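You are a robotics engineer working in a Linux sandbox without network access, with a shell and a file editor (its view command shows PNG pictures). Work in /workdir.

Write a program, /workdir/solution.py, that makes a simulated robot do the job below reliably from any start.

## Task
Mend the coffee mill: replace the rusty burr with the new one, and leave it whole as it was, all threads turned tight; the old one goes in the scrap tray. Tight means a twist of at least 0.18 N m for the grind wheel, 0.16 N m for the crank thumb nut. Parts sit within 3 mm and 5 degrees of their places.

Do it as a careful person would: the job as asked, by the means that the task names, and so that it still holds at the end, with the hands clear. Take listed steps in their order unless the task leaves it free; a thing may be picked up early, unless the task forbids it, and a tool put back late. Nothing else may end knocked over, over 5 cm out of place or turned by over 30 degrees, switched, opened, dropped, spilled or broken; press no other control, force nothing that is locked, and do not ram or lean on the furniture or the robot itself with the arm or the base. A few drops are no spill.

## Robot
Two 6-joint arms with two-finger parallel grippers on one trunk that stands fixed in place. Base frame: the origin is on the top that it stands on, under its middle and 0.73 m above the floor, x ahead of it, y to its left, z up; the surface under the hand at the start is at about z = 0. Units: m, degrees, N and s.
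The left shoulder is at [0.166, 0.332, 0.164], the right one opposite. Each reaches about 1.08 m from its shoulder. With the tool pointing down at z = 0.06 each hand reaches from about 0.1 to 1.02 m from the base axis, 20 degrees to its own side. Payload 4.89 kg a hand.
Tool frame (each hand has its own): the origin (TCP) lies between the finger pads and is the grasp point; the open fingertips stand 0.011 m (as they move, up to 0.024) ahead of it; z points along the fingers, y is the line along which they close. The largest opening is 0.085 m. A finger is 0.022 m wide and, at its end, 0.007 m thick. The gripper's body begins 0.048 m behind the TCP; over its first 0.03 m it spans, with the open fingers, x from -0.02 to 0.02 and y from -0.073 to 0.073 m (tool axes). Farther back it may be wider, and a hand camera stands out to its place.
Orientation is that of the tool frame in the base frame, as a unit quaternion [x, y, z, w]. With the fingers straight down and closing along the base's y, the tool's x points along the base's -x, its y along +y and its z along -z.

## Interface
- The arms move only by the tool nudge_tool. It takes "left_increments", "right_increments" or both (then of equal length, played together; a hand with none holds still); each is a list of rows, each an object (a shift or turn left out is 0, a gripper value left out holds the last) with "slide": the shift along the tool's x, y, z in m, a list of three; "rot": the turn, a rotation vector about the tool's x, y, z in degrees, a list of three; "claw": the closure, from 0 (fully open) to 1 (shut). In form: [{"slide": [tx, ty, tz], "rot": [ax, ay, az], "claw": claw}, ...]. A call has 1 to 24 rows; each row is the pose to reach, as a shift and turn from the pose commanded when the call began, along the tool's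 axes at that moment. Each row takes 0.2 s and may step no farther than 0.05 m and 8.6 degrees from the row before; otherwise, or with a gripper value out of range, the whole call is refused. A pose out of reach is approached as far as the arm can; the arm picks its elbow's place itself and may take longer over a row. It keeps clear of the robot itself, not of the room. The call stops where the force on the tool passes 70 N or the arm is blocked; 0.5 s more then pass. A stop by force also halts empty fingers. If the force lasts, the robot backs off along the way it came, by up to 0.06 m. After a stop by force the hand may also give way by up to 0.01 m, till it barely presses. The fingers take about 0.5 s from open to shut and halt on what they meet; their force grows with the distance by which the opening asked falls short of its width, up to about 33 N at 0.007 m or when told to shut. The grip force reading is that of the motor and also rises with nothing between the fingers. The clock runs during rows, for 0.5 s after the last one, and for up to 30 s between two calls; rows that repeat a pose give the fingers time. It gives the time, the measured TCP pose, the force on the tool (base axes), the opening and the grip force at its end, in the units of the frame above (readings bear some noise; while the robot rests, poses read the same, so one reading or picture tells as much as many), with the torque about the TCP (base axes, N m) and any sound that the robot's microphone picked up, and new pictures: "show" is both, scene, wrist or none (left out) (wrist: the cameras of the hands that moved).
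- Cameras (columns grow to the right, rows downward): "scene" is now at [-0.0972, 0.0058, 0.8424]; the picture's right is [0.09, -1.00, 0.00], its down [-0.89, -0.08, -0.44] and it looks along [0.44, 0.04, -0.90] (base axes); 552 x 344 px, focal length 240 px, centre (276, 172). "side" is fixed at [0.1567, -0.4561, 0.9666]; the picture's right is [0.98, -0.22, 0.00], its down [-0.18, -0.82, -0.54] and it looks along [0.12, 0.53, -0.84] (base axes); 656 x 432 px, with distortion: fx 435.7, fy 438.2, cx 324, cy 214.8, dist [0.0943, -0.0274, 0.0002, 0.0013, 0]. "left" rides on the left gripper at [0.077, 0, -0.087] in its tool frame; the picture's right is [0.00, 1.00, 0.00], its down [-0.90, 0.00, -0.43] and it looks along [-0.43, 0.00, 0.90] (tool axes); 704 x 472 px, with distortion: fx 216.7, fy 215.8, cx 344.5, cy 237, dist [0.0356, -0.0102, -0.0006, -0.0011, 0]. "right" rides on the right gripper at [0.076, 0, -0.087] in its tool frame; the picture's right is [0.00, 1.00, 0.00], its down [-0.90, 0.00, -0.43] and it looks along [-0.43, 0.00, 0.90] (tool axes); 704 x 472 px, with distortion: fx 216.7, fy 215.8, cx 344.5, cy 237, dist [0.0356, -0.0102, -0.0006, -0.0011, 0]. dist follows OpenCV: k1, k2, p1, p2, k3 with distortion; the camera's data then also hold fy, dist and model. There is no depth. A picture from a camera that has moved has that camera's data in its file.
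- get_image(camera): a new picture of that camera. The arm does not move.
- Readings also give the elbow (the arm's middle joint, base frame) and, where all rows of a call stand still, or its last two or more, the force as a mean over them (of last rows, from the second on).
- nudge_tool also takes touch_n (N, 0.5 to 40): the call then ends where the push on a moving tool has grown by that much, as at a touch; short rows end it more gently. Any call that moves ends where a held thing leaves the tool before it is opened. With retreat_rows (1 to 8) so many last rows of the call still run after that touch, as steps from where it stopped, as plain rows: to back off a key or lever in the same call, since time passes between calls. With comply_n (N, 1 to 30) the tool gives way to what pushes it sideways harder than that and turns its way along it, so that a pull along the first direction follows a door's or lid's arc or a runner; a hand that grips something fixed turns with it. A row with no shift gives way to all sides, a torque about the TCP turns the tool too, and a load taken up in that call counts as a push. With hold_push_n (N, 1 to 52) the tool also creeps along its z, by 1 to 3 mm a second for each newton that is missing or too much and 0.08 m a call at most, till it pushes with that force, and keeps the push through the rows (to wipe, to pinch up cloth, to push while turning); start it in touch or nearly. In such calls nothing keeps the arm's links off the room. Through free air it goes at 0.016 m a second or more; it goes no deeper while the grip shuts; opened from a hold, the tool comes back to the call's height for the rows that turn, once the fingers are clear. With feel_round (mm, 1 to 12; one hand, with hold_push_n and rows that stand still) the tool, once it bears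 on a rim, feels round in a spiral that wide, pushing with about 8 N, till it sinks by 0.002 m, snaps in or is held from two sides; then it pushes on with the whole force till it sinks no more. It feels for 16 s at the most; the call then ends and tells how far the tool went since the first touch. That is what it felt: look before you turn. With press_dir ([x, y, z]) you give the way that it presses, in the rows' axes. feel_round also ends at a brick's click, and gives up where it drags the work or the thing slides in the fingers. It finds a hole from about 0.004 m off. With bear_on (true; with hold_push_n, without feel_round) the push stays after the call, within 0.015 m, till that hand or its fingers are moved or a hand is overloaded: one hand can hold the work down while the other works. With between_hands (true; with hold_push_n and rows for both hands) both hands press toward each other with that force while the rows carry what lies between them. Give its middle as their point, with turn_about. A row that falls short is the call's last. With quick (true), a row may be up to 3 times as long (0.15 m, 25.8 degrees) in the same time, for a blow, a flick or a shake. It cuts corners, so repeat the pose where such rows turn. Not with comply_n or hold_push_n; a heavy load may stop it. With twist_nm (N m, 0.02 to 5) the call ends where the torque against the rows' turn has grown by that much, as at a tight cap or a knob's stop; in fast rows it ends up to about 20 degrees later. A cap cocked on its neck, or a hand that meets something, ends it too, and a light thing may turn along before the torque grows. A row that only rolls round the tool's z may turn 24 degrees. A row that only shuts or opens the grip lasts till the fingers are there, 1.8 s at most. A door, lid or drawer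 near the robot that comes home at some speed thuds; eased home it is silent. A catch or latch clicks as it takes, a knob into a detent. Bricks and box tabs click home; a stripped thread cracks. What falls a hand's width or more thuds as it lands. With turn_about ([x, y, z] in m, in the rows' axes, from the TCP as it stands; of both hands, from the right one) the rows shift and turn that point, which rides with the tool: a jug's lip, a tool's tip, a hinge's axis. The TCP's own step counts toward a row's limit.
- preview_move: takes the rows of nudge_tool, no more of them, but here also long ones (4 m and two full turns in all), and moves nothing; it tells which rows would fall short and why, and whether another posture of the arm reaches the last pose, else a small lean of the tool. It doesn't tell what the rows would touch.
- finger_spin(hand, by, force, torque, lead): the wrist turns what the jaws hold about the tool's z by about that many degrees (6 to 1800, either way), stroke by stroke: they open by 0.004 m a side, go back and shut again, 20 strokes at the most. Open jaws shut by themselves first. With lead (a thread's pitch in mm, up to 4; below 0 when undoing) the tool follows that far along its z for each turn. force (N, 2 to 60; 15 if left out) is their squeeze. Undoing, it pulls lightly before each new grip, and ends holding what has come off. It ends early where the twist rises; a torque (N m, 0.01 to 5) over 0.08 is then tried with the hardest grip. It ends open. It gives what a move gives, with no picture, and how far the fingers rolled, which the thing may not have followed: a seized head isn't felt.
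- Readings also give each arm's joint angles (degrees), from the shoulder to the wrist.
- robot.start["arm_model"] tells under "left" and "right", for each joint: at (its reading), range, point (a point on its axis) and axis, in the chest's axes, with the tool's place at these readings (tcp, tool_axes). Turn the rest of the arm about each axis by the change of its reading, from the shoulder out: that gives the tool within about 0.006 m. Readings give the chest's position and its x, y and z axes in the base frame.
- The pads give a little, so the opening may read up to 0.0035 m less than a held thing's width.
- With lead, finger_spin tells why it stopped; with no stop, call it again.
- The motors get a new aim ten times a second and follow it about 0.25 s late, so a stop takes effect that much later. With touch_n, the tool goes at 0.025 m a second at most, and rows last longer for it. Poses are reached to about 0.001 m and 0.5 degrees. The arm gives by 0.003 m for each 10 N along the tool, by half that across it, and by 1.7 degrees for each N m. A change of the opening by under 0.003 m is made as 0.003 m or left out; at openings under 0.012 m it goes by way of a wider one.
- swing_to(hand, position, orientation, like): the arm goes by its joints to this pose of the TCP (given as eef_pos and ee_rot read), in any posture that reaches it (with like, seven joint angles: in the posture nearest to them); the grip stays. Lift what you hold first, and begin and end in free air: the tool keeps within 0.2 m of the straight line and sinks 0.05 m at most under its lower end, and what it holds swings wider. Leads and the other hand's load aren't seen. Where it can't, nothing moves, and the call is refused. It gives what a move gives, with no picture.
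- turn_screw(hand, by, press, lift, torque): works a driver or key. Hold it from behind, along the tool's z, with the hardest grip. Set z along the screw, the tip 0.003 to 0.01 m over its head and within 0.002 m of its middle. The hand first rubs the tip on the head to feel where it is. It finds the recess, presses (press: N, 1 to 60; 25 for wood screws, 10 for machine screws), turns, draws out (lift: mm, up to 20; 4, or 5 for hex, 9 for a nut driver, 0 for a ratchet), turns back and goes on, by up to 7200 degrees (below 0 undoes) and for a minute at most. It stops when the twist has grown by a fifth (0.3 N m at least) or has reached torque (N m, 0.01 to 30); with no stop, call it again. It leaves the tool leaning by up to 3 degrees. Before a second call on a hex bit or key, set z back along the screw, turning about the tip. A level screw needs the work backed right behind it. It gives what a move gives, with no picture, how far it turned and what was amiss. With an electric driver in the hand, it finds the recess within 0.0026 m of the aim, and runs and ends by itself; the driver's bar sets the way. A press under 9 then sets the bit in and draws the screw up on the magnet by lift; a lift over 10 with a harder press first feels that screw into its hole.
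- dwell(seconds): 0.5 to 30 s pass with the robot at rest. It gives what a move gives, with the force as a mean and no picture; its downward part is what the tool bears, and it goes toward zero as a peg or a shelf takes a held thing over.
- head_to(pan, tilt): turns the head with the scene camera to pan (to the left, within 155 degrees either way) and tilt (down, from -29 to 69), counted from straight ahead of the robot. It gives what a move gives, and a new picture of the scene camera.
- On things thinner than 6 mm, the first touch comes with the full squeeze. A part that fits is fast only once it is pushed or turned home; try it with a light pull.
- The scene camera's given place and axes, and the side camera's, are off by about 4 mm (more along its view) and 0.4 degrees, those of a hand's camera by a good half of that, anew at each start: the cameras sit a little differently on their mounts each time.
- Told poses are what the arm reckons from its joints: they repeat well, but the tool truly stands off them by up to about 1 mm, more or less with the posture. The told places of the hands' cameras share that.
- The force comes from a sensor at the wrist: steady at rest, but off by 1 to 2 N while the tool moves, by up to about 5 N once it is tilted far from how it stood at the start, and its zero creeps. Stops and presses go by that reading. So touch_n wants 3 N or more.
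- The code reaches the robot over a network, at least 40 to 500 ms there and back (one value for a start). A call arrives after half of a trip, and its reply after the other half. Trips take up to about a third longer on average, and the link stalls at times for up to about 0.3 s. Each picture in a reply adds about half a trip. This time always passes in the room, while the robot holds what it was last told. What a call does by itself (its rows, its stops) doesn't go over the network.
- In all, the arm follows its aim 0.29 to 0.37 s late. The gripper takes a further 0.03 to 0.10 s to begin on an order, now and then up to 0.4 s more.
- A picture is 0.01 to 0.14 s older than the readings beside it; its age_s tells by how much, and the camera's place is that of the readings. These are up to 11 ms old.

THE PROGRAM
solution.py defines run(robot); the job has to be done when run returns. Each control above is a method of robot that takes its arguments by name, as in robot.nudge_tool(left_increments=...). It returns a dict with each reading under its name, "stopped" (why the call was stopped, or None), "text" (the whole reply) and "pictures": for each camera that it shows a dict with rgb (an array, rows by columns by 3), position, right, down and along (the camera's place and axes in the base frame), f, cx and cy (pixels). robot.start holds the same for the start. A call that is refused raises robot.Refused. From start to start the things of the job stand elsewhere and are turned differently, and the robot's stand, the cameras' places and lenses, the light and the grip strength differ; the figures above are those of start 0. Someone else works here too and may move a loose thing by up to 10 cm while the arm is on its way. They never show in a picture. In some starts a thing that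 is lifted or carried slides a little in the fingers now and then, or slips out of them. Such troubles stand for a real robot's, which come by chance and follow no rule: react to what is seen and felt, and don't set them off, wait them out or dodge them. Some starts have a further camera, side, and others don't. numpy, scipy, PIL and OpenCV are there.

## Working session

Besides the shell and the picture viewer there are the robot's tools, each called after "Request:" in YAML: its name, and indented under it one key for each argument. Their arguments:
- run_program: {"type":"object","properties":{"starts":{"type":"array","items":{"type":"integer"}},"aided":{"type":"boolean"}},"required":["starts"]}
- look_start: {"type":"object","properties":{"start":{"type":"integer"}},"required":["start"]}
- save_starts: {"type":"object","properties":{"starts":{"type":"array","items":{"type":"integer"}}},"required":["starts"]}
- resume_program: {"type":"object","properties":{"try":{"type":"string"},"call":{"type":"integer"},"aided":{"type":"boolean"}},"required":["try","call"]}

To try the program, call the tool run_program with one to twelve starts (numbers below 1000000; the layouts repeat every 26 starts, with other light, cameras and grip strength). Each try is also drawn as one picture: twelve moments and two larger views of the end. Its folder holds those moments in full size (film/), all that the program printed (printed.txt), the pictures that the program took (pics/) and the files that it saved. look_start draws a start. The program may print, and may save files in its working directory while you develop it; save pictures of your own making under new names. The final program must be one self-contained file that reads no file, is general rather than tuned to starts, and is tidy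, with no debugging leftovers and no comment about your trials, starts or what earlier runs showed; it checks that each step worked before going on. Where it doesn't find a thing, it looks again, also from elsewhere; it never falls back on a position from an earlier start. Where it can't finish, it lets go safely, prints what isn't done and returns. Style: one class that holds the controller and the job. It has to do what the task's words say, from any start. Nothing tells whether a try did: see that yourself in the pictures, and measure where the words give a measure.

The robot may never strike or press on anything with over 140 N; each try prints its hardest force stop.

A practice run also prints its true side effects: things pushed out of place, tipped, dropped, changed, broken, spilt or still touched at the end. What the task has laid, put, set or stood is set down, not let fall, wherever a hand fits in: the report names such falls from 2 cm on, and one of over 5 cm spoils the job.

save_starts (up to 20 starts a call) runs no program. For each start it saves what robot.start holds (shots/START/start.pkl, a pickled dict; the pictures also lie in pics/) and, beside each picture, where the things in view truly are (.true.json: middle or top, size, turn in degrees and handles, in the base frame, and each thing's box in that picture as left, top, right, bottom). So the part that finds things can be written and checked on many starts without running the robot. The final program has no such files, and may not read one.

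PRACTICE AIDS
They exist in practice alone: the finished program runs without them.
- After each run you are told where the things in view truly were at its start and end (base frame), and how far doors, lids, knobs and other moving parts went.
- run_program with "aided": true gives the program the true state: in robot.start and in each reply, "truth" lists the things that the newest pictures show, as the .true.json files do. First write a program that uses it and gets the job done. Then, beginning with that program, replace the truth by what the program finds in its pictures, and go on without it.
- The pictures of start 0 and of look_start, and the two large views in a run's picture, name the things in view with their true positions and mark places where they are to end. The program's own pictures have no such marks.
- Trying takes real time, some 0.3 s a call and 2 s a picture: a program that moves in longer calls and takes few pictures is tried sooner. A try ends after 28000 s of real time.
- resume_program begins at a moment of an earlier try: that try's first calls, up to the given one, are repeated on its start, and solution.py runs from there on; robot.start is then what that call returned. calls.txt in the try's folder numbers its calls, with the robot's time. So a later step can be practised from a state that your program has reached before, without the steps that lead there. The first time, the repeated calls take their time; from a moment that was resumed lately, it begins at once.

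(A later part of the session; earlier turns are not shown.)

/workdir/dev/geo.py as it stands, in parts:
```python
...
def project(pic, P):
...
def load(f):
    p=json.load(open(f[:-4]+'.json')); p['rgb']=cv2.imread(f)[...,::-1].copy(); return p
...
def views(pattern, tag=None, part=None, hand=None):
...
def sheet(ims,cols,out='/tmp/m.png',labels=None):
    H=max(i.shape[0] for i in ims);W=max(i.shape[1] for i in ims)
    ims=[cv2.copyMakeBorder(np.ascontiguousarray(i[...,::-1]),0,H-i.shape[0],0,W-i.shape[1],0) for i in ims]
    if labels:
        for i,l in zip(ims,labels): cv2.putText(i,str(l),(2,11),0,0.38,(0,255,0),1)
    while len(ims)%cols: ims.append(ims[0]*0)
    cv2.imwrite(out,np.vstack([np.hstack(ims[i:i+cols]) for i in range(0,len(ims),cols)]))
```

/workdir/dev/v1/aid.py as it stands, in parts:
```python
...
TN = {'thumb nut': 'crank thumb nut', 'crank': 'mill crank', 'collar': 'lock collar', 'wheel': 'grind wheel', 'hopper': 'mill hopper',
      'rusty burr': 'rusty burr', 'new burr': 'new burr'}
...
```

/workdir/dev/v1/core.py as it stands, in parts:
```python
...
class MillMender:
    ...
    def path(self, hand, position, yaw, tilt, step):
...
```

View /tmp/m.png

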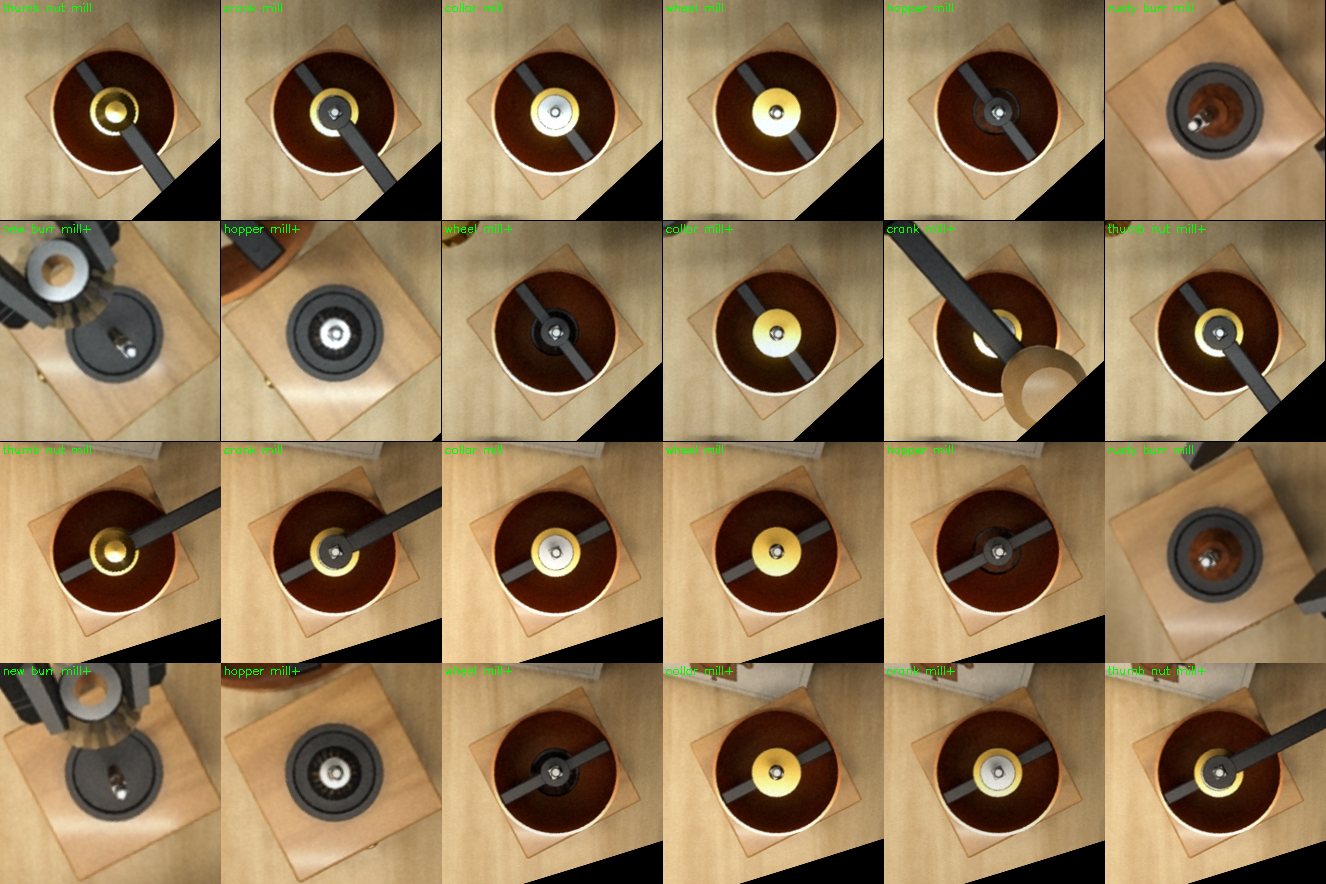

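```bash
cd /workdir; cat > dev/vis.py <<'EOF'
import sys; sys.path.insert(0,'/workdir/dev')
from geo import *
from scipy.optimize import least_squares
from scipy.spatial.transform import Rotation
import math
def along(d): d=np.radians(d); return np.stack([np.cos(d),np.sin(d)],-1)
def wrap(d,p=360): return (d+p/2)%p-p/2
def mk(v,fix=np.zeros(6)):
    p=load(v['file']); A=np.array([p['right'],p['down'],p['along']]).T
    w=dict(p); w['told']=(np.array(p['position']),A); w['img']=p['rgb'].astype(np.float32)
    return setfix(w,fix)
def setfix(w,fix):
    w=dict(w); pos,A=w['told']; w['position']=pos+A@fix[:3]; A=A@Rotation.from_rotvec(fix[3:]).as_matrix()
    w['right'],w['down'],w['along']=A.T; w['axes']=A; return w
def sample(w,xy,z,key='img'):
    u,v=project(w,np.dstack([xy[...,0],xy[...,1],np.full(xy.shape[:-1],z)]))
    return cv2.remap(w[key],u.astype(np.float32),v.astype(np.float32),cv2.INTER_CUBIC,borderMode=cv2.BORDER_REPLICATE)
def rim_points(w,c,z,r,reach,sign=0):
    ang=np.arange(0,360,4.); rs=r+np.linspace(-reach,reach,41)
    S=sample(w,c+rs[None,:,None]*along(ang)[:,None,:],z)
    G=cv2.GaussianBlur(np.gradient(S,axis=1),(7,3),0)
    g=np.linalg.norm(G,axis=2) if not sign else sign*G.sum(2)
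    i=np.clip(g.argmax(1),1,39); k=np.arange(len(ang))
    a,b,d=g[k,i-1],g[k,i],g[k,i+1]
    rr=rs[i]+np.clip(0.5*(a-d)/np.minimum(a-2*b+d,-1e-6),-1,1)*(rs[1]-rs[0])
    return c+rr[:,None]*along(ang), b
def fit_circle(w,c,z,r,reach=0.003,sign=0):
    x=np.r_[c,r]
    for re in (reach,max(0.0012,reach/2)):
        P,b=rim_points(w,x[:2],z,x[2],re,sign)
        f=lambda x:np.linalg.norm(P-x[:2],axis=1)-x[2]
        x=least_squares(f,x,loss='cauchy',f_scale=0.0002,x_scale=0.001).x
    good=abs(f(x))<0.0005
    return x[:2],x[2],good.mean(),P[good]
def calibrate(ws,pts,z,c,r):
    rays=[(np.c_[P,np.full(len(P),z)]-w['position'])@w['axes'] for w,P in zip(ws,pts)]
    def res(x):
        out=[x[:3]/0.0025,x[3:6]/0.005]
        for w,d in zip(ws,rays):
            w=setfix(w,x[:6]); d=d@w['axes'].T; P=w['position'][:2]+d[:,:2]*((z-w['position'][2])/d[:,2:])
            out.append((np.linalg.norm(P-x[6:8],axis=1)-x[8])/0.0008)
        return np.concatenate(out)
    s=least_squares(res,np.r_[np.zeros(6),c,r],x_scale=0.001)
    return s.x,s.fun[6:].std()*0.8
RIMZ=0.156
def runcal(run,hand):
    vs=list(views(run,'cal',hand=hand))
    if not vs: return None
    z,r=(RIMZ,0.047) if hand=='right' else (0.105,0.0375)
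    c=np.array(vs[0]['T']['coffee mill body']['centre'][:2]); ws=[mk(v) for v in vs]
    F=[fit_circle(w,c,z,r,0.005,1) for w in ws]
    x,sd=calibrate(ws,[f[3] for f in F],z,c,r)
    return x,sd,F,c,ws,z,r
if __name__=='__main__':
  np.set_printoptions(suppress=True,precision=2,linewidth=170)
  for run in sorted(glob.glob('runs/017*')):
    run=run[5:]
    for hand in ('right','left'):
        o=runcal(run,hand)
        if not o: continue
        x,sd,F,c,ws,z,r=o
        print(run,hand,'fix',x[:3]*1e3,np.degrees(x[3:6]),'c',(x[6:8]-c)*1e3,'r %.2f sd %.2f'%(x[8]*1e3,sd),[round(float(f[2]),2) for f in F])
        print('    per view',np.array([(fit_circle(setfix(w,x[:6]),c,z,r,0.003,1)[0]-x[6:8])*1e3 for w in ws]).ravel())
EOF
python3 dev/vis.py
```

```text
017_start104 right fix [-1.32 -2.16 -1.18] [0.07 0.53 0.08] c [-0.65  0.46] r 46.69 sd 0.21 [0.92, 0.99, 0.89, 0.9, 0.98]
    per view [-0.07 -0.08  0.02 -0.02  0.08  0.16  0.1   0.08 -0.05 -0.08]
017_start106 right fix [ 1.91 -1.03 -4.54] [-0.27  0.26  0.12] c [ 0.58 -0.69] r 46.88 sd 0.13 [0.98, 0.98, 0.98, 0.84, 0.97]
    per view [-0.03 -0.08 -0.01 -0.05 -0.    0.11  0.08 -0.02  0.05  0.01]
017_start106 left fix [-0.97 -1.19 -0.44] [-0.07  0.11 -0.05] c [-0.04  0.53] r 37.61 sd 0.14 [1.0, 1.0, 1.0, 1.0, 1.0]
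    per view [-0.01  0.02 -0.   -0.1  -0.04  0.06  0.09  0.04 -0.02  0.01]
017_start111 right fix [0.3  2.28 0.58] [-0.13  0.14  0.21] c [ 0.85 -0.29] r 46.97 sd 0.14 [0.99, 0.98, 0.98, 0.71, 0.99]
    per view [-0.1  -0.07 -0.01  0.05  0.06 -0.   -0.2  -0.07  0.06  0.04]
017_start111 left fix [-0.44 -0.43 -1.28] [-0.06  0.11  0.09] c [ 0.09 -0.16] r 37.71 sd 0.16 [1.0, 1.0, 1.0, 1.0, 1.0]
    per view [-0.01 -0.04  0.04 -0.15 -0.09  0.08  0.1   0.1  -0.05  0.05]
017_start122 right fix [ 0.12 -2.39  4.28] [-0.22  0.23  0.09] c [ 0.51 -0.49] r 46.93 sd 0.14 [0.98, 0.94, 0.98, 0.72, 0.98]
    per view [ 0.   -0.04  0.11  0.06  0.   -0.04 -0.29  0.03  0.07  0.01]
017_start122 left fix [ 2.4   2.78 -0.62] [ 0.03 -0.08  0.05] c [-0.94  0.01] r 37.61 sd 0.14 [1.0, 1.0, 1.0, 1.0, 1.0]
    per view [ 0.1   0.02 -0.12 -0.   -0.02  0.02  0.02 -0.   -0.05  0.03]
017_start125 right fix [ 1.43 -0.84  2.69] [0.06 0.11 0.14] c [ 0.34 -0.74] r 46.96 sd 0.39 [0.96, 0.99, 0.96, 0.54, 0.93]
    per view [ 0.11 -0.   -0.21  0.3   0.26  0.02  0.28  0.5  -0.02 -0.01]
017_start125 left fix [ 1.11 -0.39 -6.17] [-0.38 -0.07 -0.05] c [ 0.   -0.56] r 37.68 sd 0.16 [1.0, 1.0, 1.0, 1.0, 1.0]
    per view [-0.13  0.05 -0.08 -0.16  0.06  0.05  0.15  0.01 -0.08  0.03]
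017_start129 right fix [-1.    0.91  1.97] [ 0.04  0.41 -0.14] c [-0.52 -0.38] r 47.05 sd 0.42 [0.98, 0.97, 0.98, 0.47, 0.96]
    per view [ 0.11  0.02  0.22  0.28  0.1  -0.33  0.31  0.06  0.02 -0.01]
017_start129 left fix [ 0.22 -0.4  -2.41] [-0.16  0.01  0.26] c [-0.43  0.18] r 37.51 sd 0.22 [0.98, 0.96, 0.98, 1.0, 1.0]
    per view [ 0.05  0.07 -0.08  0.04  0.1  -0.08  0.04  0.01  0.07  0.03]
```

```bash
cd /workdir; cat > /tmp/t.py <<'EOF'
import sys; sys.path.insert(0,'/workdir/dev')
from vis import *
np.set_printoptions(suppress=True,precision=2,linewidth=170)
for name,fn in (('lin',lambda i:i),('sqrt',np.sqrt),('log',lambda i:np.log(i+12)),('red',lambda i:i[...,[0,0,0]].copy()),('cap',lambda i:np.minimum(i,140)[...,[0,0,0]].copy())):
    dev=[];inl=[];cs=[];out=[]
    for run in sorted(glob.glob('runs/017*')):
        run=run[5:]; vs=list(views(run,'cal',hand='right')); z,r=RIMZ,0.047
        c=np.array(vs[0]['T']['coffee mill body']['centre'][:2]); ws=[mk(v) for v in vs]
        for w in ws: w['img']=fn(w['img'])
        x=np.r_[np.zeros(6),c,r]
        for reach in (0.005,0.002):
            W=[setfix(w,x[:6]) for w in ws]
            F=[fit_circle(w,x[6:8],z,x[8],reach,1) for w in W]
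            x,sd=calibrate(W,[f[3] for f in F],z,c,r)
        dev+=[(fit_circle(setfix(w,x[:6]),x[6:8],z,x[8],0.002,1)[0]-x[6:8])*1e3 for w in ws]; inl+=[f[2] for f in F]; cs.append(x[6:8]-c); out.append(x[8])
    print(name,'rms',np.std(dev).round(3),'inl',np.min(inl).round(2),np.mean(inl).round(2),(np.array(cs)*1e3).ravel(),np.array(out)*1e3)
EOF
python3 /tmp/t.py
```

```text
lin rms 0.077 inl 0.79 0.95 [-0.6   0.47  0.59 -0.69  0.85 -0.28  0.5  -0.5   0.45 -0.48 -0.25 -0.4 ] [46.77 46.88 46.97 46.95 46.97 47.01]
sqrt rms 0.086 inl 0.79 0.94 [-0.53  0.43  0.6  -0.68  0.89 -0.29  0.58 -0.5   0.52 -0.54 -0.2  -0.38] [46.   46.59 46.63 46.54 46.66 46.62]
log rms 0.09 inl 0.81 0.95 [-0.42  0.41  0.68 -0.71  0.99 -0.32  0.65 -0.52  0.59 -0.55 -0.13 -0.42] [45.85 46.37 46.5  46.41 46.55 46.53]
red rms 0.076 inl 0.78 0.94 [-0.64  0.43  0.58 -0.68  0.83 -0.28  0.46 -0.49  0.44 -0.47 -0.27 -0.37] [46.76 46.87 46.96 46.92 46.96 46.99]
cap rms 0.095 inl 0.8 0.95 [-0.41  0.39  0.72 -0.8   1.02 -0.38  0.73 -0.56  0.63 -0.56 -0.04 -0.44] [46.24 46.38 46.57 46.55 46.66 46.64]
```

```bash
cd /workdir; cat >> dev/vis.py <<'EOF'
_C={}
def getfix(run,hand):
    if (run,hand) not in _C:
        vs=list(views(run,'cal',hand=hand)); z,r=(RIMZ,0.047) if hand=='right' else (0.105,0.0376)
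        if not vs: return np.zeros(6)
        c=np.array(vs[0]['T']['coffee mill body']['centre'][:2]); ws=[mk(v) for v in vs]; x=np.r_[np.zeros(6),c,r]
        for reach in (0.005,0.002):
            W=[setfix(w,x[:6]) for w in ws]
            x,sd=calibrate(W,[fit_circle(w,x[6:8],z,x[8],reach,1)[3] for w in W],z,c,r)
        _C[run,hand]=x[:6]
    return _C[run,hand]
def mkc(v): return mk(v,getfix(v['run'],v['hand']))
def hub(v,name):
    t=v['T'][TN[name]]; return np.array(t['centre'][:2])-(0.05*along(t['yaw']) if name=='crank' else 0)
EOF
cat > /tmp/t.py <<'EOF'
import sys,re; sys.path.insert(0,'/workdir/dev')
from vis import *
np.set_printoptions(suppress=True,precision=1,linewidth=190)
for run in ('017_start111','017_start125','017_start129'):
    log=[l for l in open('runs/'+run+'/calls.log') if l[0]!='#']
    def tcp(n,key,k=6):
        P=[np.array(re.search(r'\[(.*?)\]',l).group(1).split(),float)[:2] for l in log if int(l.split()[0])<n and key in l.split()[2]]
        return np.mean(P[-k:],0)
    E=[];R=[]
    for v in views(run,'mill|mill+',hand='right'):
        w=mkc(v); c=np.array(v['T']['coffee mill body']['centre'][:2])
        bare='burr' in v['part'] or (v['part']=='hopper' and v['tag']=='mill+')
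        f=fit_circle(w,c,*((.105,.0376) if bare else (RIMZ,.047)),0.003,1)
        E.append((f[0]-c)*1e3); R.append((round(f[1]*1e3,1),round(f[2],2)))
        if v['tag']=='mill' and v['part'] in('crank','hopper'): print('  after strokes',(f[0]-tcp(v['n'],'unscrew'))*1e3)
    print(run,np.mean(E,0),np.std(E,0),np.array(R).T[0],np.array(R).T[1]*10)
    for name,z,r in (('new burr',.035,.011),('hopper',.053,.05),('hopper',.06,.011),('wheel',.009,.017),('collar',.009,.0118),('crank',.012,.0105),('thumb nut',.009,.012)):
        v=list(views(run,'near '+name))[-1]; c=hub(v,name); f=fit_circle(mkc(v),c,z,r,0.002)
        print('    ',name,(f[0]-c)*1e3,'r %.1f %.2f'%(f[1]*1e3,f[2]),end='')
    print()
EOF
python3 /tmp/t.py
```

```text
  after strokes [0.  0.5]
  after strokes [0.1 0.1]
017_start111 [0.3 0.5] [0.4 0.3] [47.  47.  46.9 46.9 46.9 37.6 37.6 47.  46.9 47.  46.9 47. ] [10.   9.8 10.  10.  10.   8.9 10.  10.  10.   8.4  9.8  9.8]
     new burr [0.1 0.6] r 10.4 1.00     hopper [0.3 0.7] r 49.1 1.00     hopper [0.3 0.6] r 11.0 0.78     wheel [0.3 0.2] r 17.1 0.93     collar [-0.4 -0.1] r 11.4 1.00     crank [-0.7 -0.5] r 10.5 0.78     thumb nut [-0.5  0.3] r 12.0 1.00
  after strokes [ 0.1 -0.2]
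  after strokes [0.1 0. ]
017_start125 [ 0.3 -0.2] [0.4 0.3] [46.9 46.9 46.9 46.9 46.9 37.6 37.5 46.9 46.9 46.9 46.9 46.9] [ 9.6 10.  10.  10.  10.   8.7 10.  10.  10.  10.   9.8  9.8]
     new burr [-0.1 -0.5] r 10.3 1.00     hopper [-0.5  0.1] r 49.4 1.00     hopper [-0.  -0.2] r 11.0 0.72     wheel [ 0.1 -0.4] r 17.1 0.99     collar [ 0.7 -0.6] r 11.4 1.00     crank [ 0.8 -0.5] r 10.5 0.78     thumb nut [-0.  -0.5] r 11.9 1.00
  after strokes [-0.5  0.1]
  after strokes [-0.3 -0.2]
017_start129 [-0.2 -0.2] [0.3 0.2] [47.  47.  47.  47.  47.  37.6 37.6 47.  47.  47.1 47.1 47. ] [ 9.8  9.8 10.  10.  10.   8.4 10.  10.  10.  10.   9.8 10. ]
     new burr [-0.3  0. ] r 10.4 1.00     hopper [-0.8 -0. ] r 49.3 0.94     hopper [-0.8 -0.1] r 11.0 0.91     wheel [-0.2 -0.1] r 17.2 0.99     collar [-0.3 -0.2] r 11.4 1.00     crank [-0.6 -0.2] r 10.5 0.87     thumb nut [-0.4 -0.1] r 12.0 1.00
```

```bash
cd /workdir; cat > dev/slides.py <<'EOF'
import sys,re,glob,numpy as np
for f in sorted(glob.glob('/workdir/runs/'+sys.argv[1]+'/calls.log')):
    ref=None; n=0
    for l in open(f):
        if l[0]!='#':
            n=l.split()[0]
            if 'left the tool' in l or 'heard' in l or 'passed its limit' in l: print(f.split('/')[-2],re.sub(r'F\[.*?j6 \S+','',l.strip())[:170])
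            continue
        m=re.match(r'# (.*) (\S+) inhand \[(.*?)\] tilt (\S+) dyaw (\S+)',l)
        if not m: continue
        p=np.array(m.group(3).split(),float); t=float(m.group(4))
        if m.group(2)=='gripped': ref=(p,t); continue
        if ref and (np.abs(p-ref[0]).max()>1.7 or abs(t-ref[1])>2.5): print(f.split('/')[-2],n,m.group(1),m.group(2),(p-ref[0]).round(1),'tilt',t); ref=(p,t)
EOF
python3 dev/slides.py '017*'; python3 - <<'EOF'
import sys; sys.path.insert(0,'/workdir/dev')
from vis import *
ims=[];lab=[]
for tag in ('gripped','mill+','hover'):
  for v in [v for v in views('017_start125',tag)][-6:]:
    p=load(v['file']); c=p['rgb'][190:330,275:415] if v['part']!='hopper' else cv2.resize(p['rgb'][90:370,205:485],(140,140))
    ims.append(cv2.resize(c,(220,220),interpolation=cv2.INTER_CUBIC)); lab.append('%s %s'%(v['part'],v['tag']))
sheet(ims,6,labels=lab)
EOF
```

```text
017_start106 263 new burr spot [0.2 0.1 0.1] tilt 30.0
017_start106 320 new burr spot [ 0.1 -0.1  0.1] tilt 30.0
017_start106 377 new burr spot [-0.8  0.1 -0.2] tilt 30.0
017_start106 434 new burr spot [0.1 0.4 0. ] tilt 30.0
017_start122 99 t199 travel<view<free_spot r [0.5557 -0.2017 0.264]  heard: thud | stopped in row 8 (right hand): the held thing left the tool; the commanded pose is now the measured 
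017_start122 99 collar spot [ 20.7   1.5 238.2] tilt 180.0
017_start122 166 t351 travel<view<free_spot r [0.7238 -0.5644 0.3102]  stops so far: 1, the hardest at 135 N | stopped in row 16 (right hand): the force on the tool passed its limit a
017_start122 166 hopper spot [-2.7 -1.   2.4] tilt 6.0
017_start125 171 t350 travel<view<free_spot r [0.7253 -0.5573 0.3104]  stops so far: 1, the hardest at 124 N | stopped in row 14 (right hand): the force on the tool passed its limit a
017_start125 243 t483 travel<view<find r [0.7199 -0.53 0.2649]  stops so far: 2, the hardest at 124 N | stopped in row 14 (right hand): the force on the tool passed its limit at 70 N 
017_start125 245 t484 travel<view<find r [0.7265 -0.5397 0.2237]  stops so far: 3, the hardest at 124 N | stopped in row 4 (right hand): the force on the tool passed its limit at 70 N
```

View /tmp/m.png

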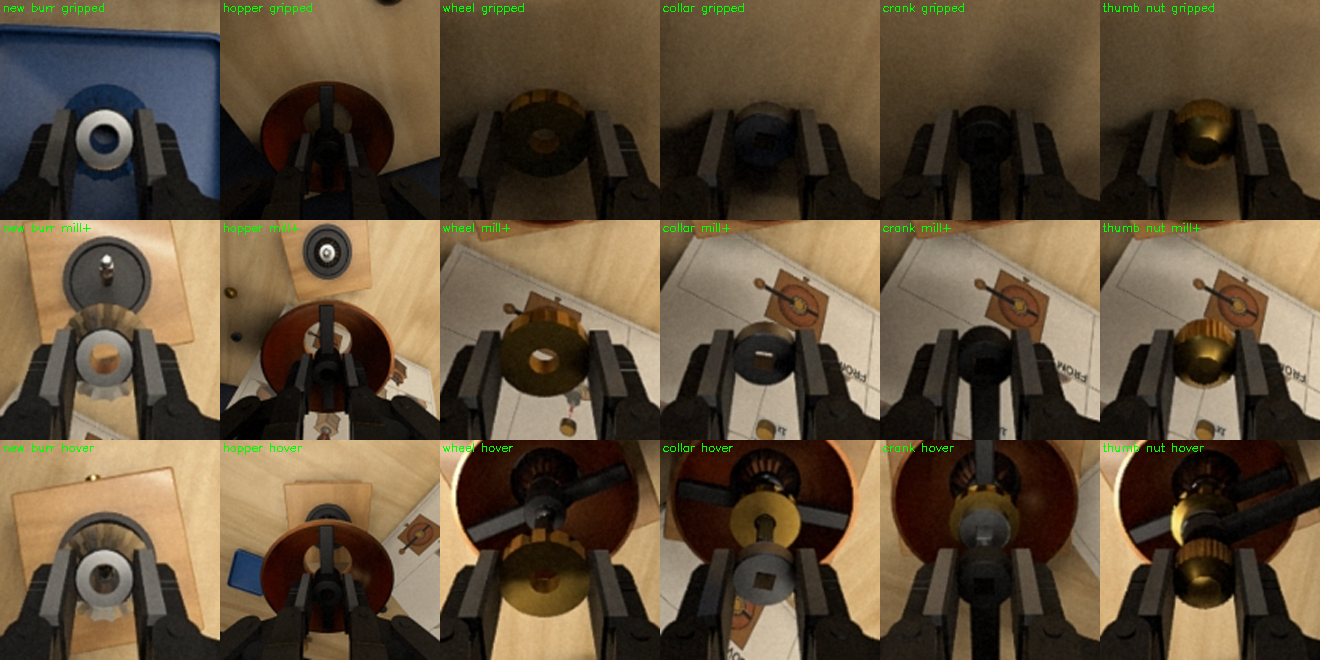

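```bash
cd /workdir; ls; ls dev dev/v1 runs; cat dev/v1/core.py
```

```text
dev
dump.py
pics
runs
shots
solution.py
start0
dev:
base.py
col.py
e1.py
e10.py
e2.py
e3.py
e4.py
e5.py
e6.py
e7.py
e8.py
e9.py
geo.py
mock.py
mont.py
slides.py
v1
vis.py

dev/v1:
aid.py
core.py

runs:
003_start4
004_start4
005_start4
005_start5
005_start6
006_start4
007_start4
008_start4
009_start4
010_start4
011_start4
012_start4
013_start4
014_start4
016_start104
016_start106
016_start111
016_start122
016_start125
016_start129
017_start104
017_start106
017_start111
017_start122
017_start125
017_start129
"""Replaces the rusty burr of a hand coffee mill with the new one."""
import math
from collections import namedtuple

import cv2
import numpy as np
from scipy.optimize import least_squares
from scipy.spatial.transform import Rotation

Part = namedtuple('Part', 'seat height radius width level ahead tilt period pitch turns')
PARTS = {
    'thumb nut': Part(0.193, 0.017, 0.012, 0.0235, 0.0020, 0.0243, 0, 0, 0.0010, 6),
    'crank': Part(0.181, 0.045, 0.011, 0.0204, 0.0022, 0.0243, 0, 360, 0, 0),
    'collar': Part(0.172, 0.009, 0.012, 0.0232, 0.0018, 0.0243, 0, 90, 0, 0),
    'wheel': Part(0.163, 0.009, 0.017, 0.0332, 0.0020, 0.0234, 0, 0, 0.0015, 6),
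    'hopper': Part(0.103, 0.060, 0.050, 0.0220, 0.0470, 0.0243, 0, 180, 0, 0),
    'rusty burr': Part(0.103, 0.031, 0.021, 0.0208, 0.0270, 0.0180, 30, 0, 0, 0),
    'new burr': Part(0.103, 0.031, 0.021, 0.0208, 0.0270, 0.0180, 30, 0, 0, 0),
}
SHAFT_TOP, SHOULDER, MILL_TOP = 0.204, 0.191, 0.226
TRAY_FLOOR = 0.004
FULL_OPENING = 0.0853
WRIST_OFFSET = 0.133
WRIST_LIMIT = 166
CAMERA_OFFSET = np.array([0.077, 0.0, -0.087])
SIDE = {'right': 1, 'left': -1}
DOWN = np.diag([-1.0, 1.0, -1.0])
UP = np.array([0.0, 0.0, 1.0])


def frame(yaw, tilt=0.0):
    """Tool axes for fingers that point down, turned by yaw and tipped about their closing line."""
    return Rotation.from_euler('ZY', [yaw, tilt], degrees=True).as_matrix() @ DOWN


def along(degrees):
    return np.array([math.cos(math.radians(degrees)), math.sin(math.radians(degrees))])


def bearing(vector):
    return math.degrees(math.atan2(vector[1], vector[0]))


def wrap(degrees, period=360):
    return (degrees + period / 2) % period - period / 2


class MillMender:
    def __init__(self, robot):
        self.robot = robot
        self.state = robot.start
        self.aim = {hand: self.measured(hand) for hand in SIDE}
        chest = np.array(robot.start['chest position'])
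        self.base = {hand: chest[:2] + robot.start['arm_model'][hand]['point'][0][:2] for hand in SIDE}
        self.mill = None
        self.mill_yaw = None
        self.laid = {}

    # ---------------------------------------------------------------- arms

    def measured(self, hand):
        return (np.array(self.state[hand + '_eef_pos']),
                Rotation.from_quat(self.state[hand + '_ee_rot']).as_matrix())

    def width(self, hand):
        return self.state[hand + '_width']

    def wrist(self, hand):
        return self.state[hand + '_joint angles'][6]

    def heading(self, hand, xy):
        """The tool yaw at which the wrist is in the middle of its range over this point."""
        reach = np.asarray(xy)[:2] - self.base[hand]
        skew = math.degrees(math.asin(min(WRIST_OFFSET / np.linalg.norm(reach), 0.9)))
        return bearing(reach) - SIDE[hand] * skew

    def yaw_tilt(self, hand):
        """Yaw and tilt of the commanded pose; the yaw counts the wrist's turns."""
        axes = self.aim[hand][1]
        rough = SIDE[hand] * (self.state[hand + '_joint angles'][0] - self.wrist(hand))
        yaw = rough + wrap(math.degrees(math.atan2(-axes[0, 1], axes[1, 1])) - rough)
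        return yaw, math.degrees(math.atan2(-axes[:2, 2] @ along(yaw), -axes[2, 2]))

    def rows(self, hand, poses):
        start, axes = self.aim[hand]
        return [{'slide': (axes.T @ (position - start)).tolist(),
                 'rot': Rotation.from_matrix(axes.T @ turned).as_rotvec(degrees=True).tolist()}
                for position, turned in poses]

    def nudge(self, hand, rows, end, **options):
        """Plays the rows and keeps track of the commanded pose. Tells whether they ran through."""
        start = self.aim[hand][0]
        self.state = self.robot.nudge_tool(**{hand + '_increments': rows}, **options)
        position, axes = self.measured(hand)
        if not self.state['stopped'] and 'out of reach' not in self.state['text']:
            self.aim[hand] = end
            return True
        way = end[0] - start
        if "row's line" in self.state['text'] and way @ way > 1e-10:
            position = start + way * (way @ (position - start)) / (way @ way)
        self.aim[hand] = (position, axes)
        return False

    def path(self, hand, position, yaw, tilt, step):
        start = self.aim[hand][0]
        yaw0, tilt0 = self.yaw_tilt(hand)
        yaw = yaw0 if yaw is None else yaw
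        tilt = tilt0 if tilt is None else tilt
        count = max(1, math.ceil(np.linalg.norm(position - start) / step),
                    math.ceil(math.hypot(yaw - yaw0, tilt - tilt0) / 7.8))
        return [(start + (position - start) * f, frame(yaw0 + (yaw - yaw0) * f, tilt0 + (tilt - tilt0) * f))
                for f in np.arange(1, count + 1) / count]

    def move(self, hand, position, yaw=None, tilt=None, step=0.04, opening=None, **options):
        """Moves in a straight line. Tells whether the hand got there."""
        poses = self.path(hand, np.asarray(position, float), yaw, tilt, step)
        for first in range(0, len(poses), 22):
            piece = poses[first:first + 22]
            rows = self.rows(hand, piece)
            if opening is not None:
                rows[0]['claw'] = 1 - opening / FULL_OPENING
            if not self.nudge(hand, rows, piece[-1], **options):
                return False
        return True

    def settle(self, hand):
        """In free air, draws the tracked pose toward the measured one, so that no error builds up."""
        (aimed, aimed_axes), (position, axes) = self.aim[hand], self.measured(hand)
        error = Rotation.from_matrix(aimed_axes.T @ axes).as_rotvec()
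        self.aim[hand] = (aimed + 0.4 * (position - aimed),
                          aimed_axes @ Rotation.from_rotvec(0.4 * error).as_matrix())

    def shift(self, hand, rise, **options):
        return self.move(hand, self.aim[hand][0] + rise * UP, **options)

    def roll(self, hand, degrees, sink=0.0, rate=23.5, **options):
        """Turns the tool about its own axis; positive is clockwise from above."""
        count = max(1, math.ceil(abs(degrees) / rate))
        for first in range(0, count, 24):
            share = np.arange(1, min(24, count - first) + 1) / count
            position, axes = self.aim[hand]
            end = (position + axes[:, 2] * sink * share[-1],
                   axes @ Rotation.from_euler('z', degrees * share[-1], degrees=True).as_matrix())
            rows = [{'slide': [0, 0, sink * f], 'rot': [0, 0, degrees * f]} for f in share]
            if not self.nudge(hand, rows, end, **options):
                return False
        return True

    def jaws(self, hand, opening):
        self.nudge(hand, [{'claw': 1 - opening / FULL_OPENING}], self.aim[hand])

    def travel(self, hand, position, yaw, tilt=0.0, hang=0.025, opening=None):
        """Goes up, across and down; hang is how far the fingers or their load reach below the TCP."""
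        position = np.asarray(position, float)
        start = self.aim[hand][0]
        way = position[:2] - start[:2]
        top = 0.075
        if self.mill is None or np.linalg.norm(way) > 0.15:
            top = MILL_TOP + 0.012
        elif min(np.linalg.norm(start[:2] + f * way - self.mill) for f in (0, 0.5, 1)) < 0.2:
            top = MILL_TOP + 0.008
        top += hang
        done = start[2] > top - 0.002 or self.move(hand, np.r_[start[:2], top])
        done = done and self.move(hand, np.r_[position[:2], max(position[2], top)], yaw, tilt, opening=opening)
        done = done and (position[2] > top - 0.0005 or self.move(hand, position, yaw, tilt))
        self.settle(hand)
        return done

    def park(self, hand):
        position = np.r_[self.base[hand] + [0.62, 0.0], 0.42]
        self.move(hand, np.r_[self.aim[hand][0][:2], max(0.34, self.aim[hand][0][2])])
        self.travel(hand, position, 0.0)

    # ---------------------------------------------------------------- handling

    @staticmethod
    def tcp(part, xy, bottom, yaw):
        """Where the TCP is when it holds the part upright with its underside at this place."""
        return np.r_[xy, bottom + part.level] - part.ahead * frame(yaw, part.tilt)[:, 2]

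    def bottom(self, hand, part):
        position, axes = self.measured(hand)
        return position[2] + part.ahead * axes[2, 2] - part.level

    def lower(self, hand, part, bottom, step=0.001, touch=5):
        """Moves the held part straight up or down to this height. Tells whether nothing was touched."""
        position, axes = self.aim[hand]
        now = position[2] + part.ahead * axes[2, 2] - part.level
        return self.shift(hand, bottom - now, step=step, touch_n=touch)

    def holds(self, hand, part):
        return abs(self.width(hand) - part.width) < 0.004

    def hang(self, part):
        return max(0.025, part.ahead * math.cos(math.radians(part.tilt)) + part.level)

    def nearest_yaw(self, hand, xy, yaw, period):
        """Of the yaws that the period makes alike, the one nearest to the middle of the wrist's range."""
        middle = self.heading(hand, xy)
        return middle + wrap(yaw - middle, period)

    def grasp(self, hand, part, xy, bottom, yaw):
        """Comes down on the part from above and shuts the fingers on it."""
        target = self.tcp(part, xy, bottom, yaw)
        clear = max(0.02, SHAFT_TOP + 0.012 - bottom - part.level if bottom > 0.05 else 0)
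        self.travel(hand, target + clear * UP, yaw, part.tilt, opening=part.width + 0.015)
        self.glance(hand, 'pregrasp')
        self.move(hand, target, step=0.004, touch_n=6)
        self.jaws(hand, 0)
        return self.holds(hand, part)

    def let_go(self, hand, part, rise):
        self.jaws(hand, part.width + 0.013)
        self.shift(hand, rise, step=0.015)
        self.settle(hand)
        self.glance(hand, 'released')

    def unscrew(self, hand, part):
        """Undoes the held part stroke by stroke until it lifts off its thread."""
        stroke = 2 * WRIST_LIMIT
        turned = 0
        while turned < 360 * (part.turns + 3):
            self.roll(hand, -stroke, -part.pitch * stroke / 360)
            turned += stroke
            if turned > 360 * part.turns + 60:
                before = self.aim[hand][0]
                if self.shift(hand, 0.006, step=0.002, touch_n=3):
                    return
                self.move(hand, before, step=0.002)
            self.jaws(hand, part.width + 0.012)
            self.roll(hand, WRIST_LIMIT - self.wrist(hand))
            self.jaws(hand, 0)
        raise RuntimeError('it does not come off its thread')

    def twist(self, hand):
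        return self.state[hand + '_moment'][2]

    def screw_on(self, hand, part):
        """Runs the held part down its thread and tightens it."""
        self.shift(hand, -0.001)
        turned = 0
        while turned < 360 * (part.turns + 3):
            start = self.wrist(hand)
            room = WRIST_LIMIT - start
            quick = min(room, max(0, 360 * part.turns - 90 - turned))
            free = quick < 1 or self.roll(hand, quick, part.pitch * quick / 360, 20, twist_nm=0.15)
            slow = room - quick
            free = free and (slow < 1 or self.roll(hand, slow, part.pitch * slow / 360, 6, twist_nm=0.12))
            turned += self.wrist(hand) - start
            if not free and self.tighten(hand):
                self.note('tight after %.0f' % turned)
                return
            self.jaws(hand, part.width + 0.012)
            self.roll(hand, -WRIST_LIMIT - self.wrist(hand))
            self.jaws(hand, 0)
        raise RuntimeError('it does not get tight')

    def tighten(self, hand):
        self.shift(hand, -0.0015)
        for _ in range(25):
            if self.twist(hand) > 0.3:
                return True
            if self.wrist(hand) > WRIST_LIMIT + 4:
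                break
            self.roll(hand, 2.5)
        self.shift(hand, 0.0015)
        return False

    def wiggle(self, hand, radius, sway):
        """Bears lightly on the shaft and circles, so that the hole finds it."""
        self.shift(hand, -0.0012)
        centre = self.aim[hand][0]
        yaw, tilt = self.yaw_tilt(hand)
        poses = []
        for i in range(1, 23):
            offset = np.r_[radius * min(1, i / 14) * along(i * 1080 / 22), -0.001 * i / 22]
            poses.append((centre + offset, frame(yaw + sway * math.sin(i * math.pi / 11), tilt)))
        poses += [(centre - 0.001 * UP, frame(yaw, tilt))] * 2
        self.nudge(hand, self.rows(hand, poses), poses[-1])

    def slide_on(self, hand, part):
        """Slides the held part down the shaft to its seat, or to the top of its thread."""
        goal = part.seat + part.pitch * part.turns
        for attempt in range(6):
            if self.bottom(hand, part) > SHOULDER - 0.003:
                free = self.lower(hand, part, max(SHOULDER - 0.005, goal - 0.003))
            else:
                free = True
            if free and goal < SHOULDER - 0.012:
                free = self.lower(hand, part, goal + 0.004, step=0.0025)
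            if free:
                self.lower(hand, part, goal - 0.003)
            self.note('slide_on bottom %.4f goal %.4f' % (self.bottom(hand, part), goal))
            if self.bottom(hand, part) < goal + 0.002:
                return True
            self.glance(hand, 'stuck')
            self.wiggle(hand, 0.0014 + 0.0003 * attempt, 4 + attempt if part.period in (90, 360) else 0)
        return False

    def set_down(self, hand, part, xy, yaw, floor):
        self.travel(hand, self.tcp(part, xy, floor + 0.02, yaw), yaw, part.tilt, self.hang(part))
        if not self.holds(hand, part):
            return False
        self.lower(hand, part, floor - 0.01, step=0.002, touch=4)
        self.note('set down at %.4f' % self.bottom(hand, part))
        self.let_go(hand, part, 0.03)
        return True

    # ---------------------------------------------------------------- the job

    def mill_grip_yaw(self, hand, part):
        if part.pitch:
            return self.heading(hand, self.mill) - SIDE[hand] * WRIST_LIMIT
        if part.period:
            return self.nearest_yaw(hand, self.mill, self.mill_yaw, min(part.period, 180))
        return self.heading(hand, self.mill)

    def take_off(self, hand, name):
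        part = PARTS[name]
        self.measure_mill(hand, name)
        yaw = self.mill_grip_yaw(hand, part)
        if not self.grasp(hand, part, self.mill, part.seat, yaw):
            raise RuntimeError('no grip on the ' + name)
        if part.pitch:
            self.unscrew(hand, part)
        self.glance(hand, 'gripped')
        self.lower(hand, part, SHAFT_TOP + 0.008, step=0.004, touch=8)
        self.glance(hand, 'lifted')
        return wrap(yaw - self.mill_yaw)

    def lay_aside(self, name, offset):
        part = PARTS[name]
        xy, yaw = self.free_spot(name, offset)
        done = self.set_down('right', part, xy, yaw, 0.0)
        self.laid[name] = xy
        return done

    def put_on(self, name):
        hand, part = 'right', PARTS[name]
        for _ in range(4):
            xy, floor, part_yaw = self.find(hand, name)
            yaw = self.table_grip_yaw(hand, name, xy, part_yaw)
            if not self.grasp(hand, part, xy, floor, yaw):
                self.let_go(hand, part, 0.04)
                continue
            self.glance(hand, 'gripped')
            self.shift(hand, 0.03, step=0.015)
            self.glance(hand, 'lifted')
            if not self.holds(hand, part):
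                continue
            offset = wrap(yaw - part_yaw)
            self.measure_mill(hand, name, offset)
            if not self.holds(hand, part):
                continue
            yaw = self.fit_yaw(hand, part, offset)
            self.travel(hand, self.tcp(part, self.mill, SHAFT_TOP + 0.005, yaw), yaw, part.tilt, self.hang(part))
            self.glance(hand, 'hover')
            if not self.holds(hand, part):
                continue
            if not self.slide_on(hand, part):
                self.lower(hand, part, SHAFT_TOP + 0.008, step=0.004, touch=8)
                self.lay_aside(name, offset)
                continue
            if part.pitch:
                self.screw_on(hand, part)
            self.let_go(hand, part, MILL_TOP + 0.01 - part.seat - part.level)
            return
        raise RuntimeError('the %s does not go on' % name)

    def fit_yaw(self, hand, part, offset):
        if part.pitch:
            return self.heading(hand, self.mill) + SIDE[hand] * WRIST_LIMIT
        if part.period:
            return self.nearest_yaw(hand, self.mill, self.mill_yaw + offset, part.period)
        return self.heading(hand, self.mill)

    def mend(self):
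        self.park('left')
        self.survey()
        for name in ('thumb nut', 'crank', 'collar', 'wheel', 'hopper'):
            self.lay_aside(name, self.take_off('right', name))
        self.park('right')
        self.take_off('left', 'rusty burr')
        xy = self.find_scrap_tray()
        self.set_down('left', PARTS['rusty burr'], xy, bearing(xy - self.base['left']), TRAY_FLOOR)
        self.park('left')
        for name in ('new burr', 'hopper', 'wheel', 'collar', 'crank', 'thumb nut'):
            self.put_on(name)
        self.measure_mill('right', 'thumb nut')
        self.park('right')
```

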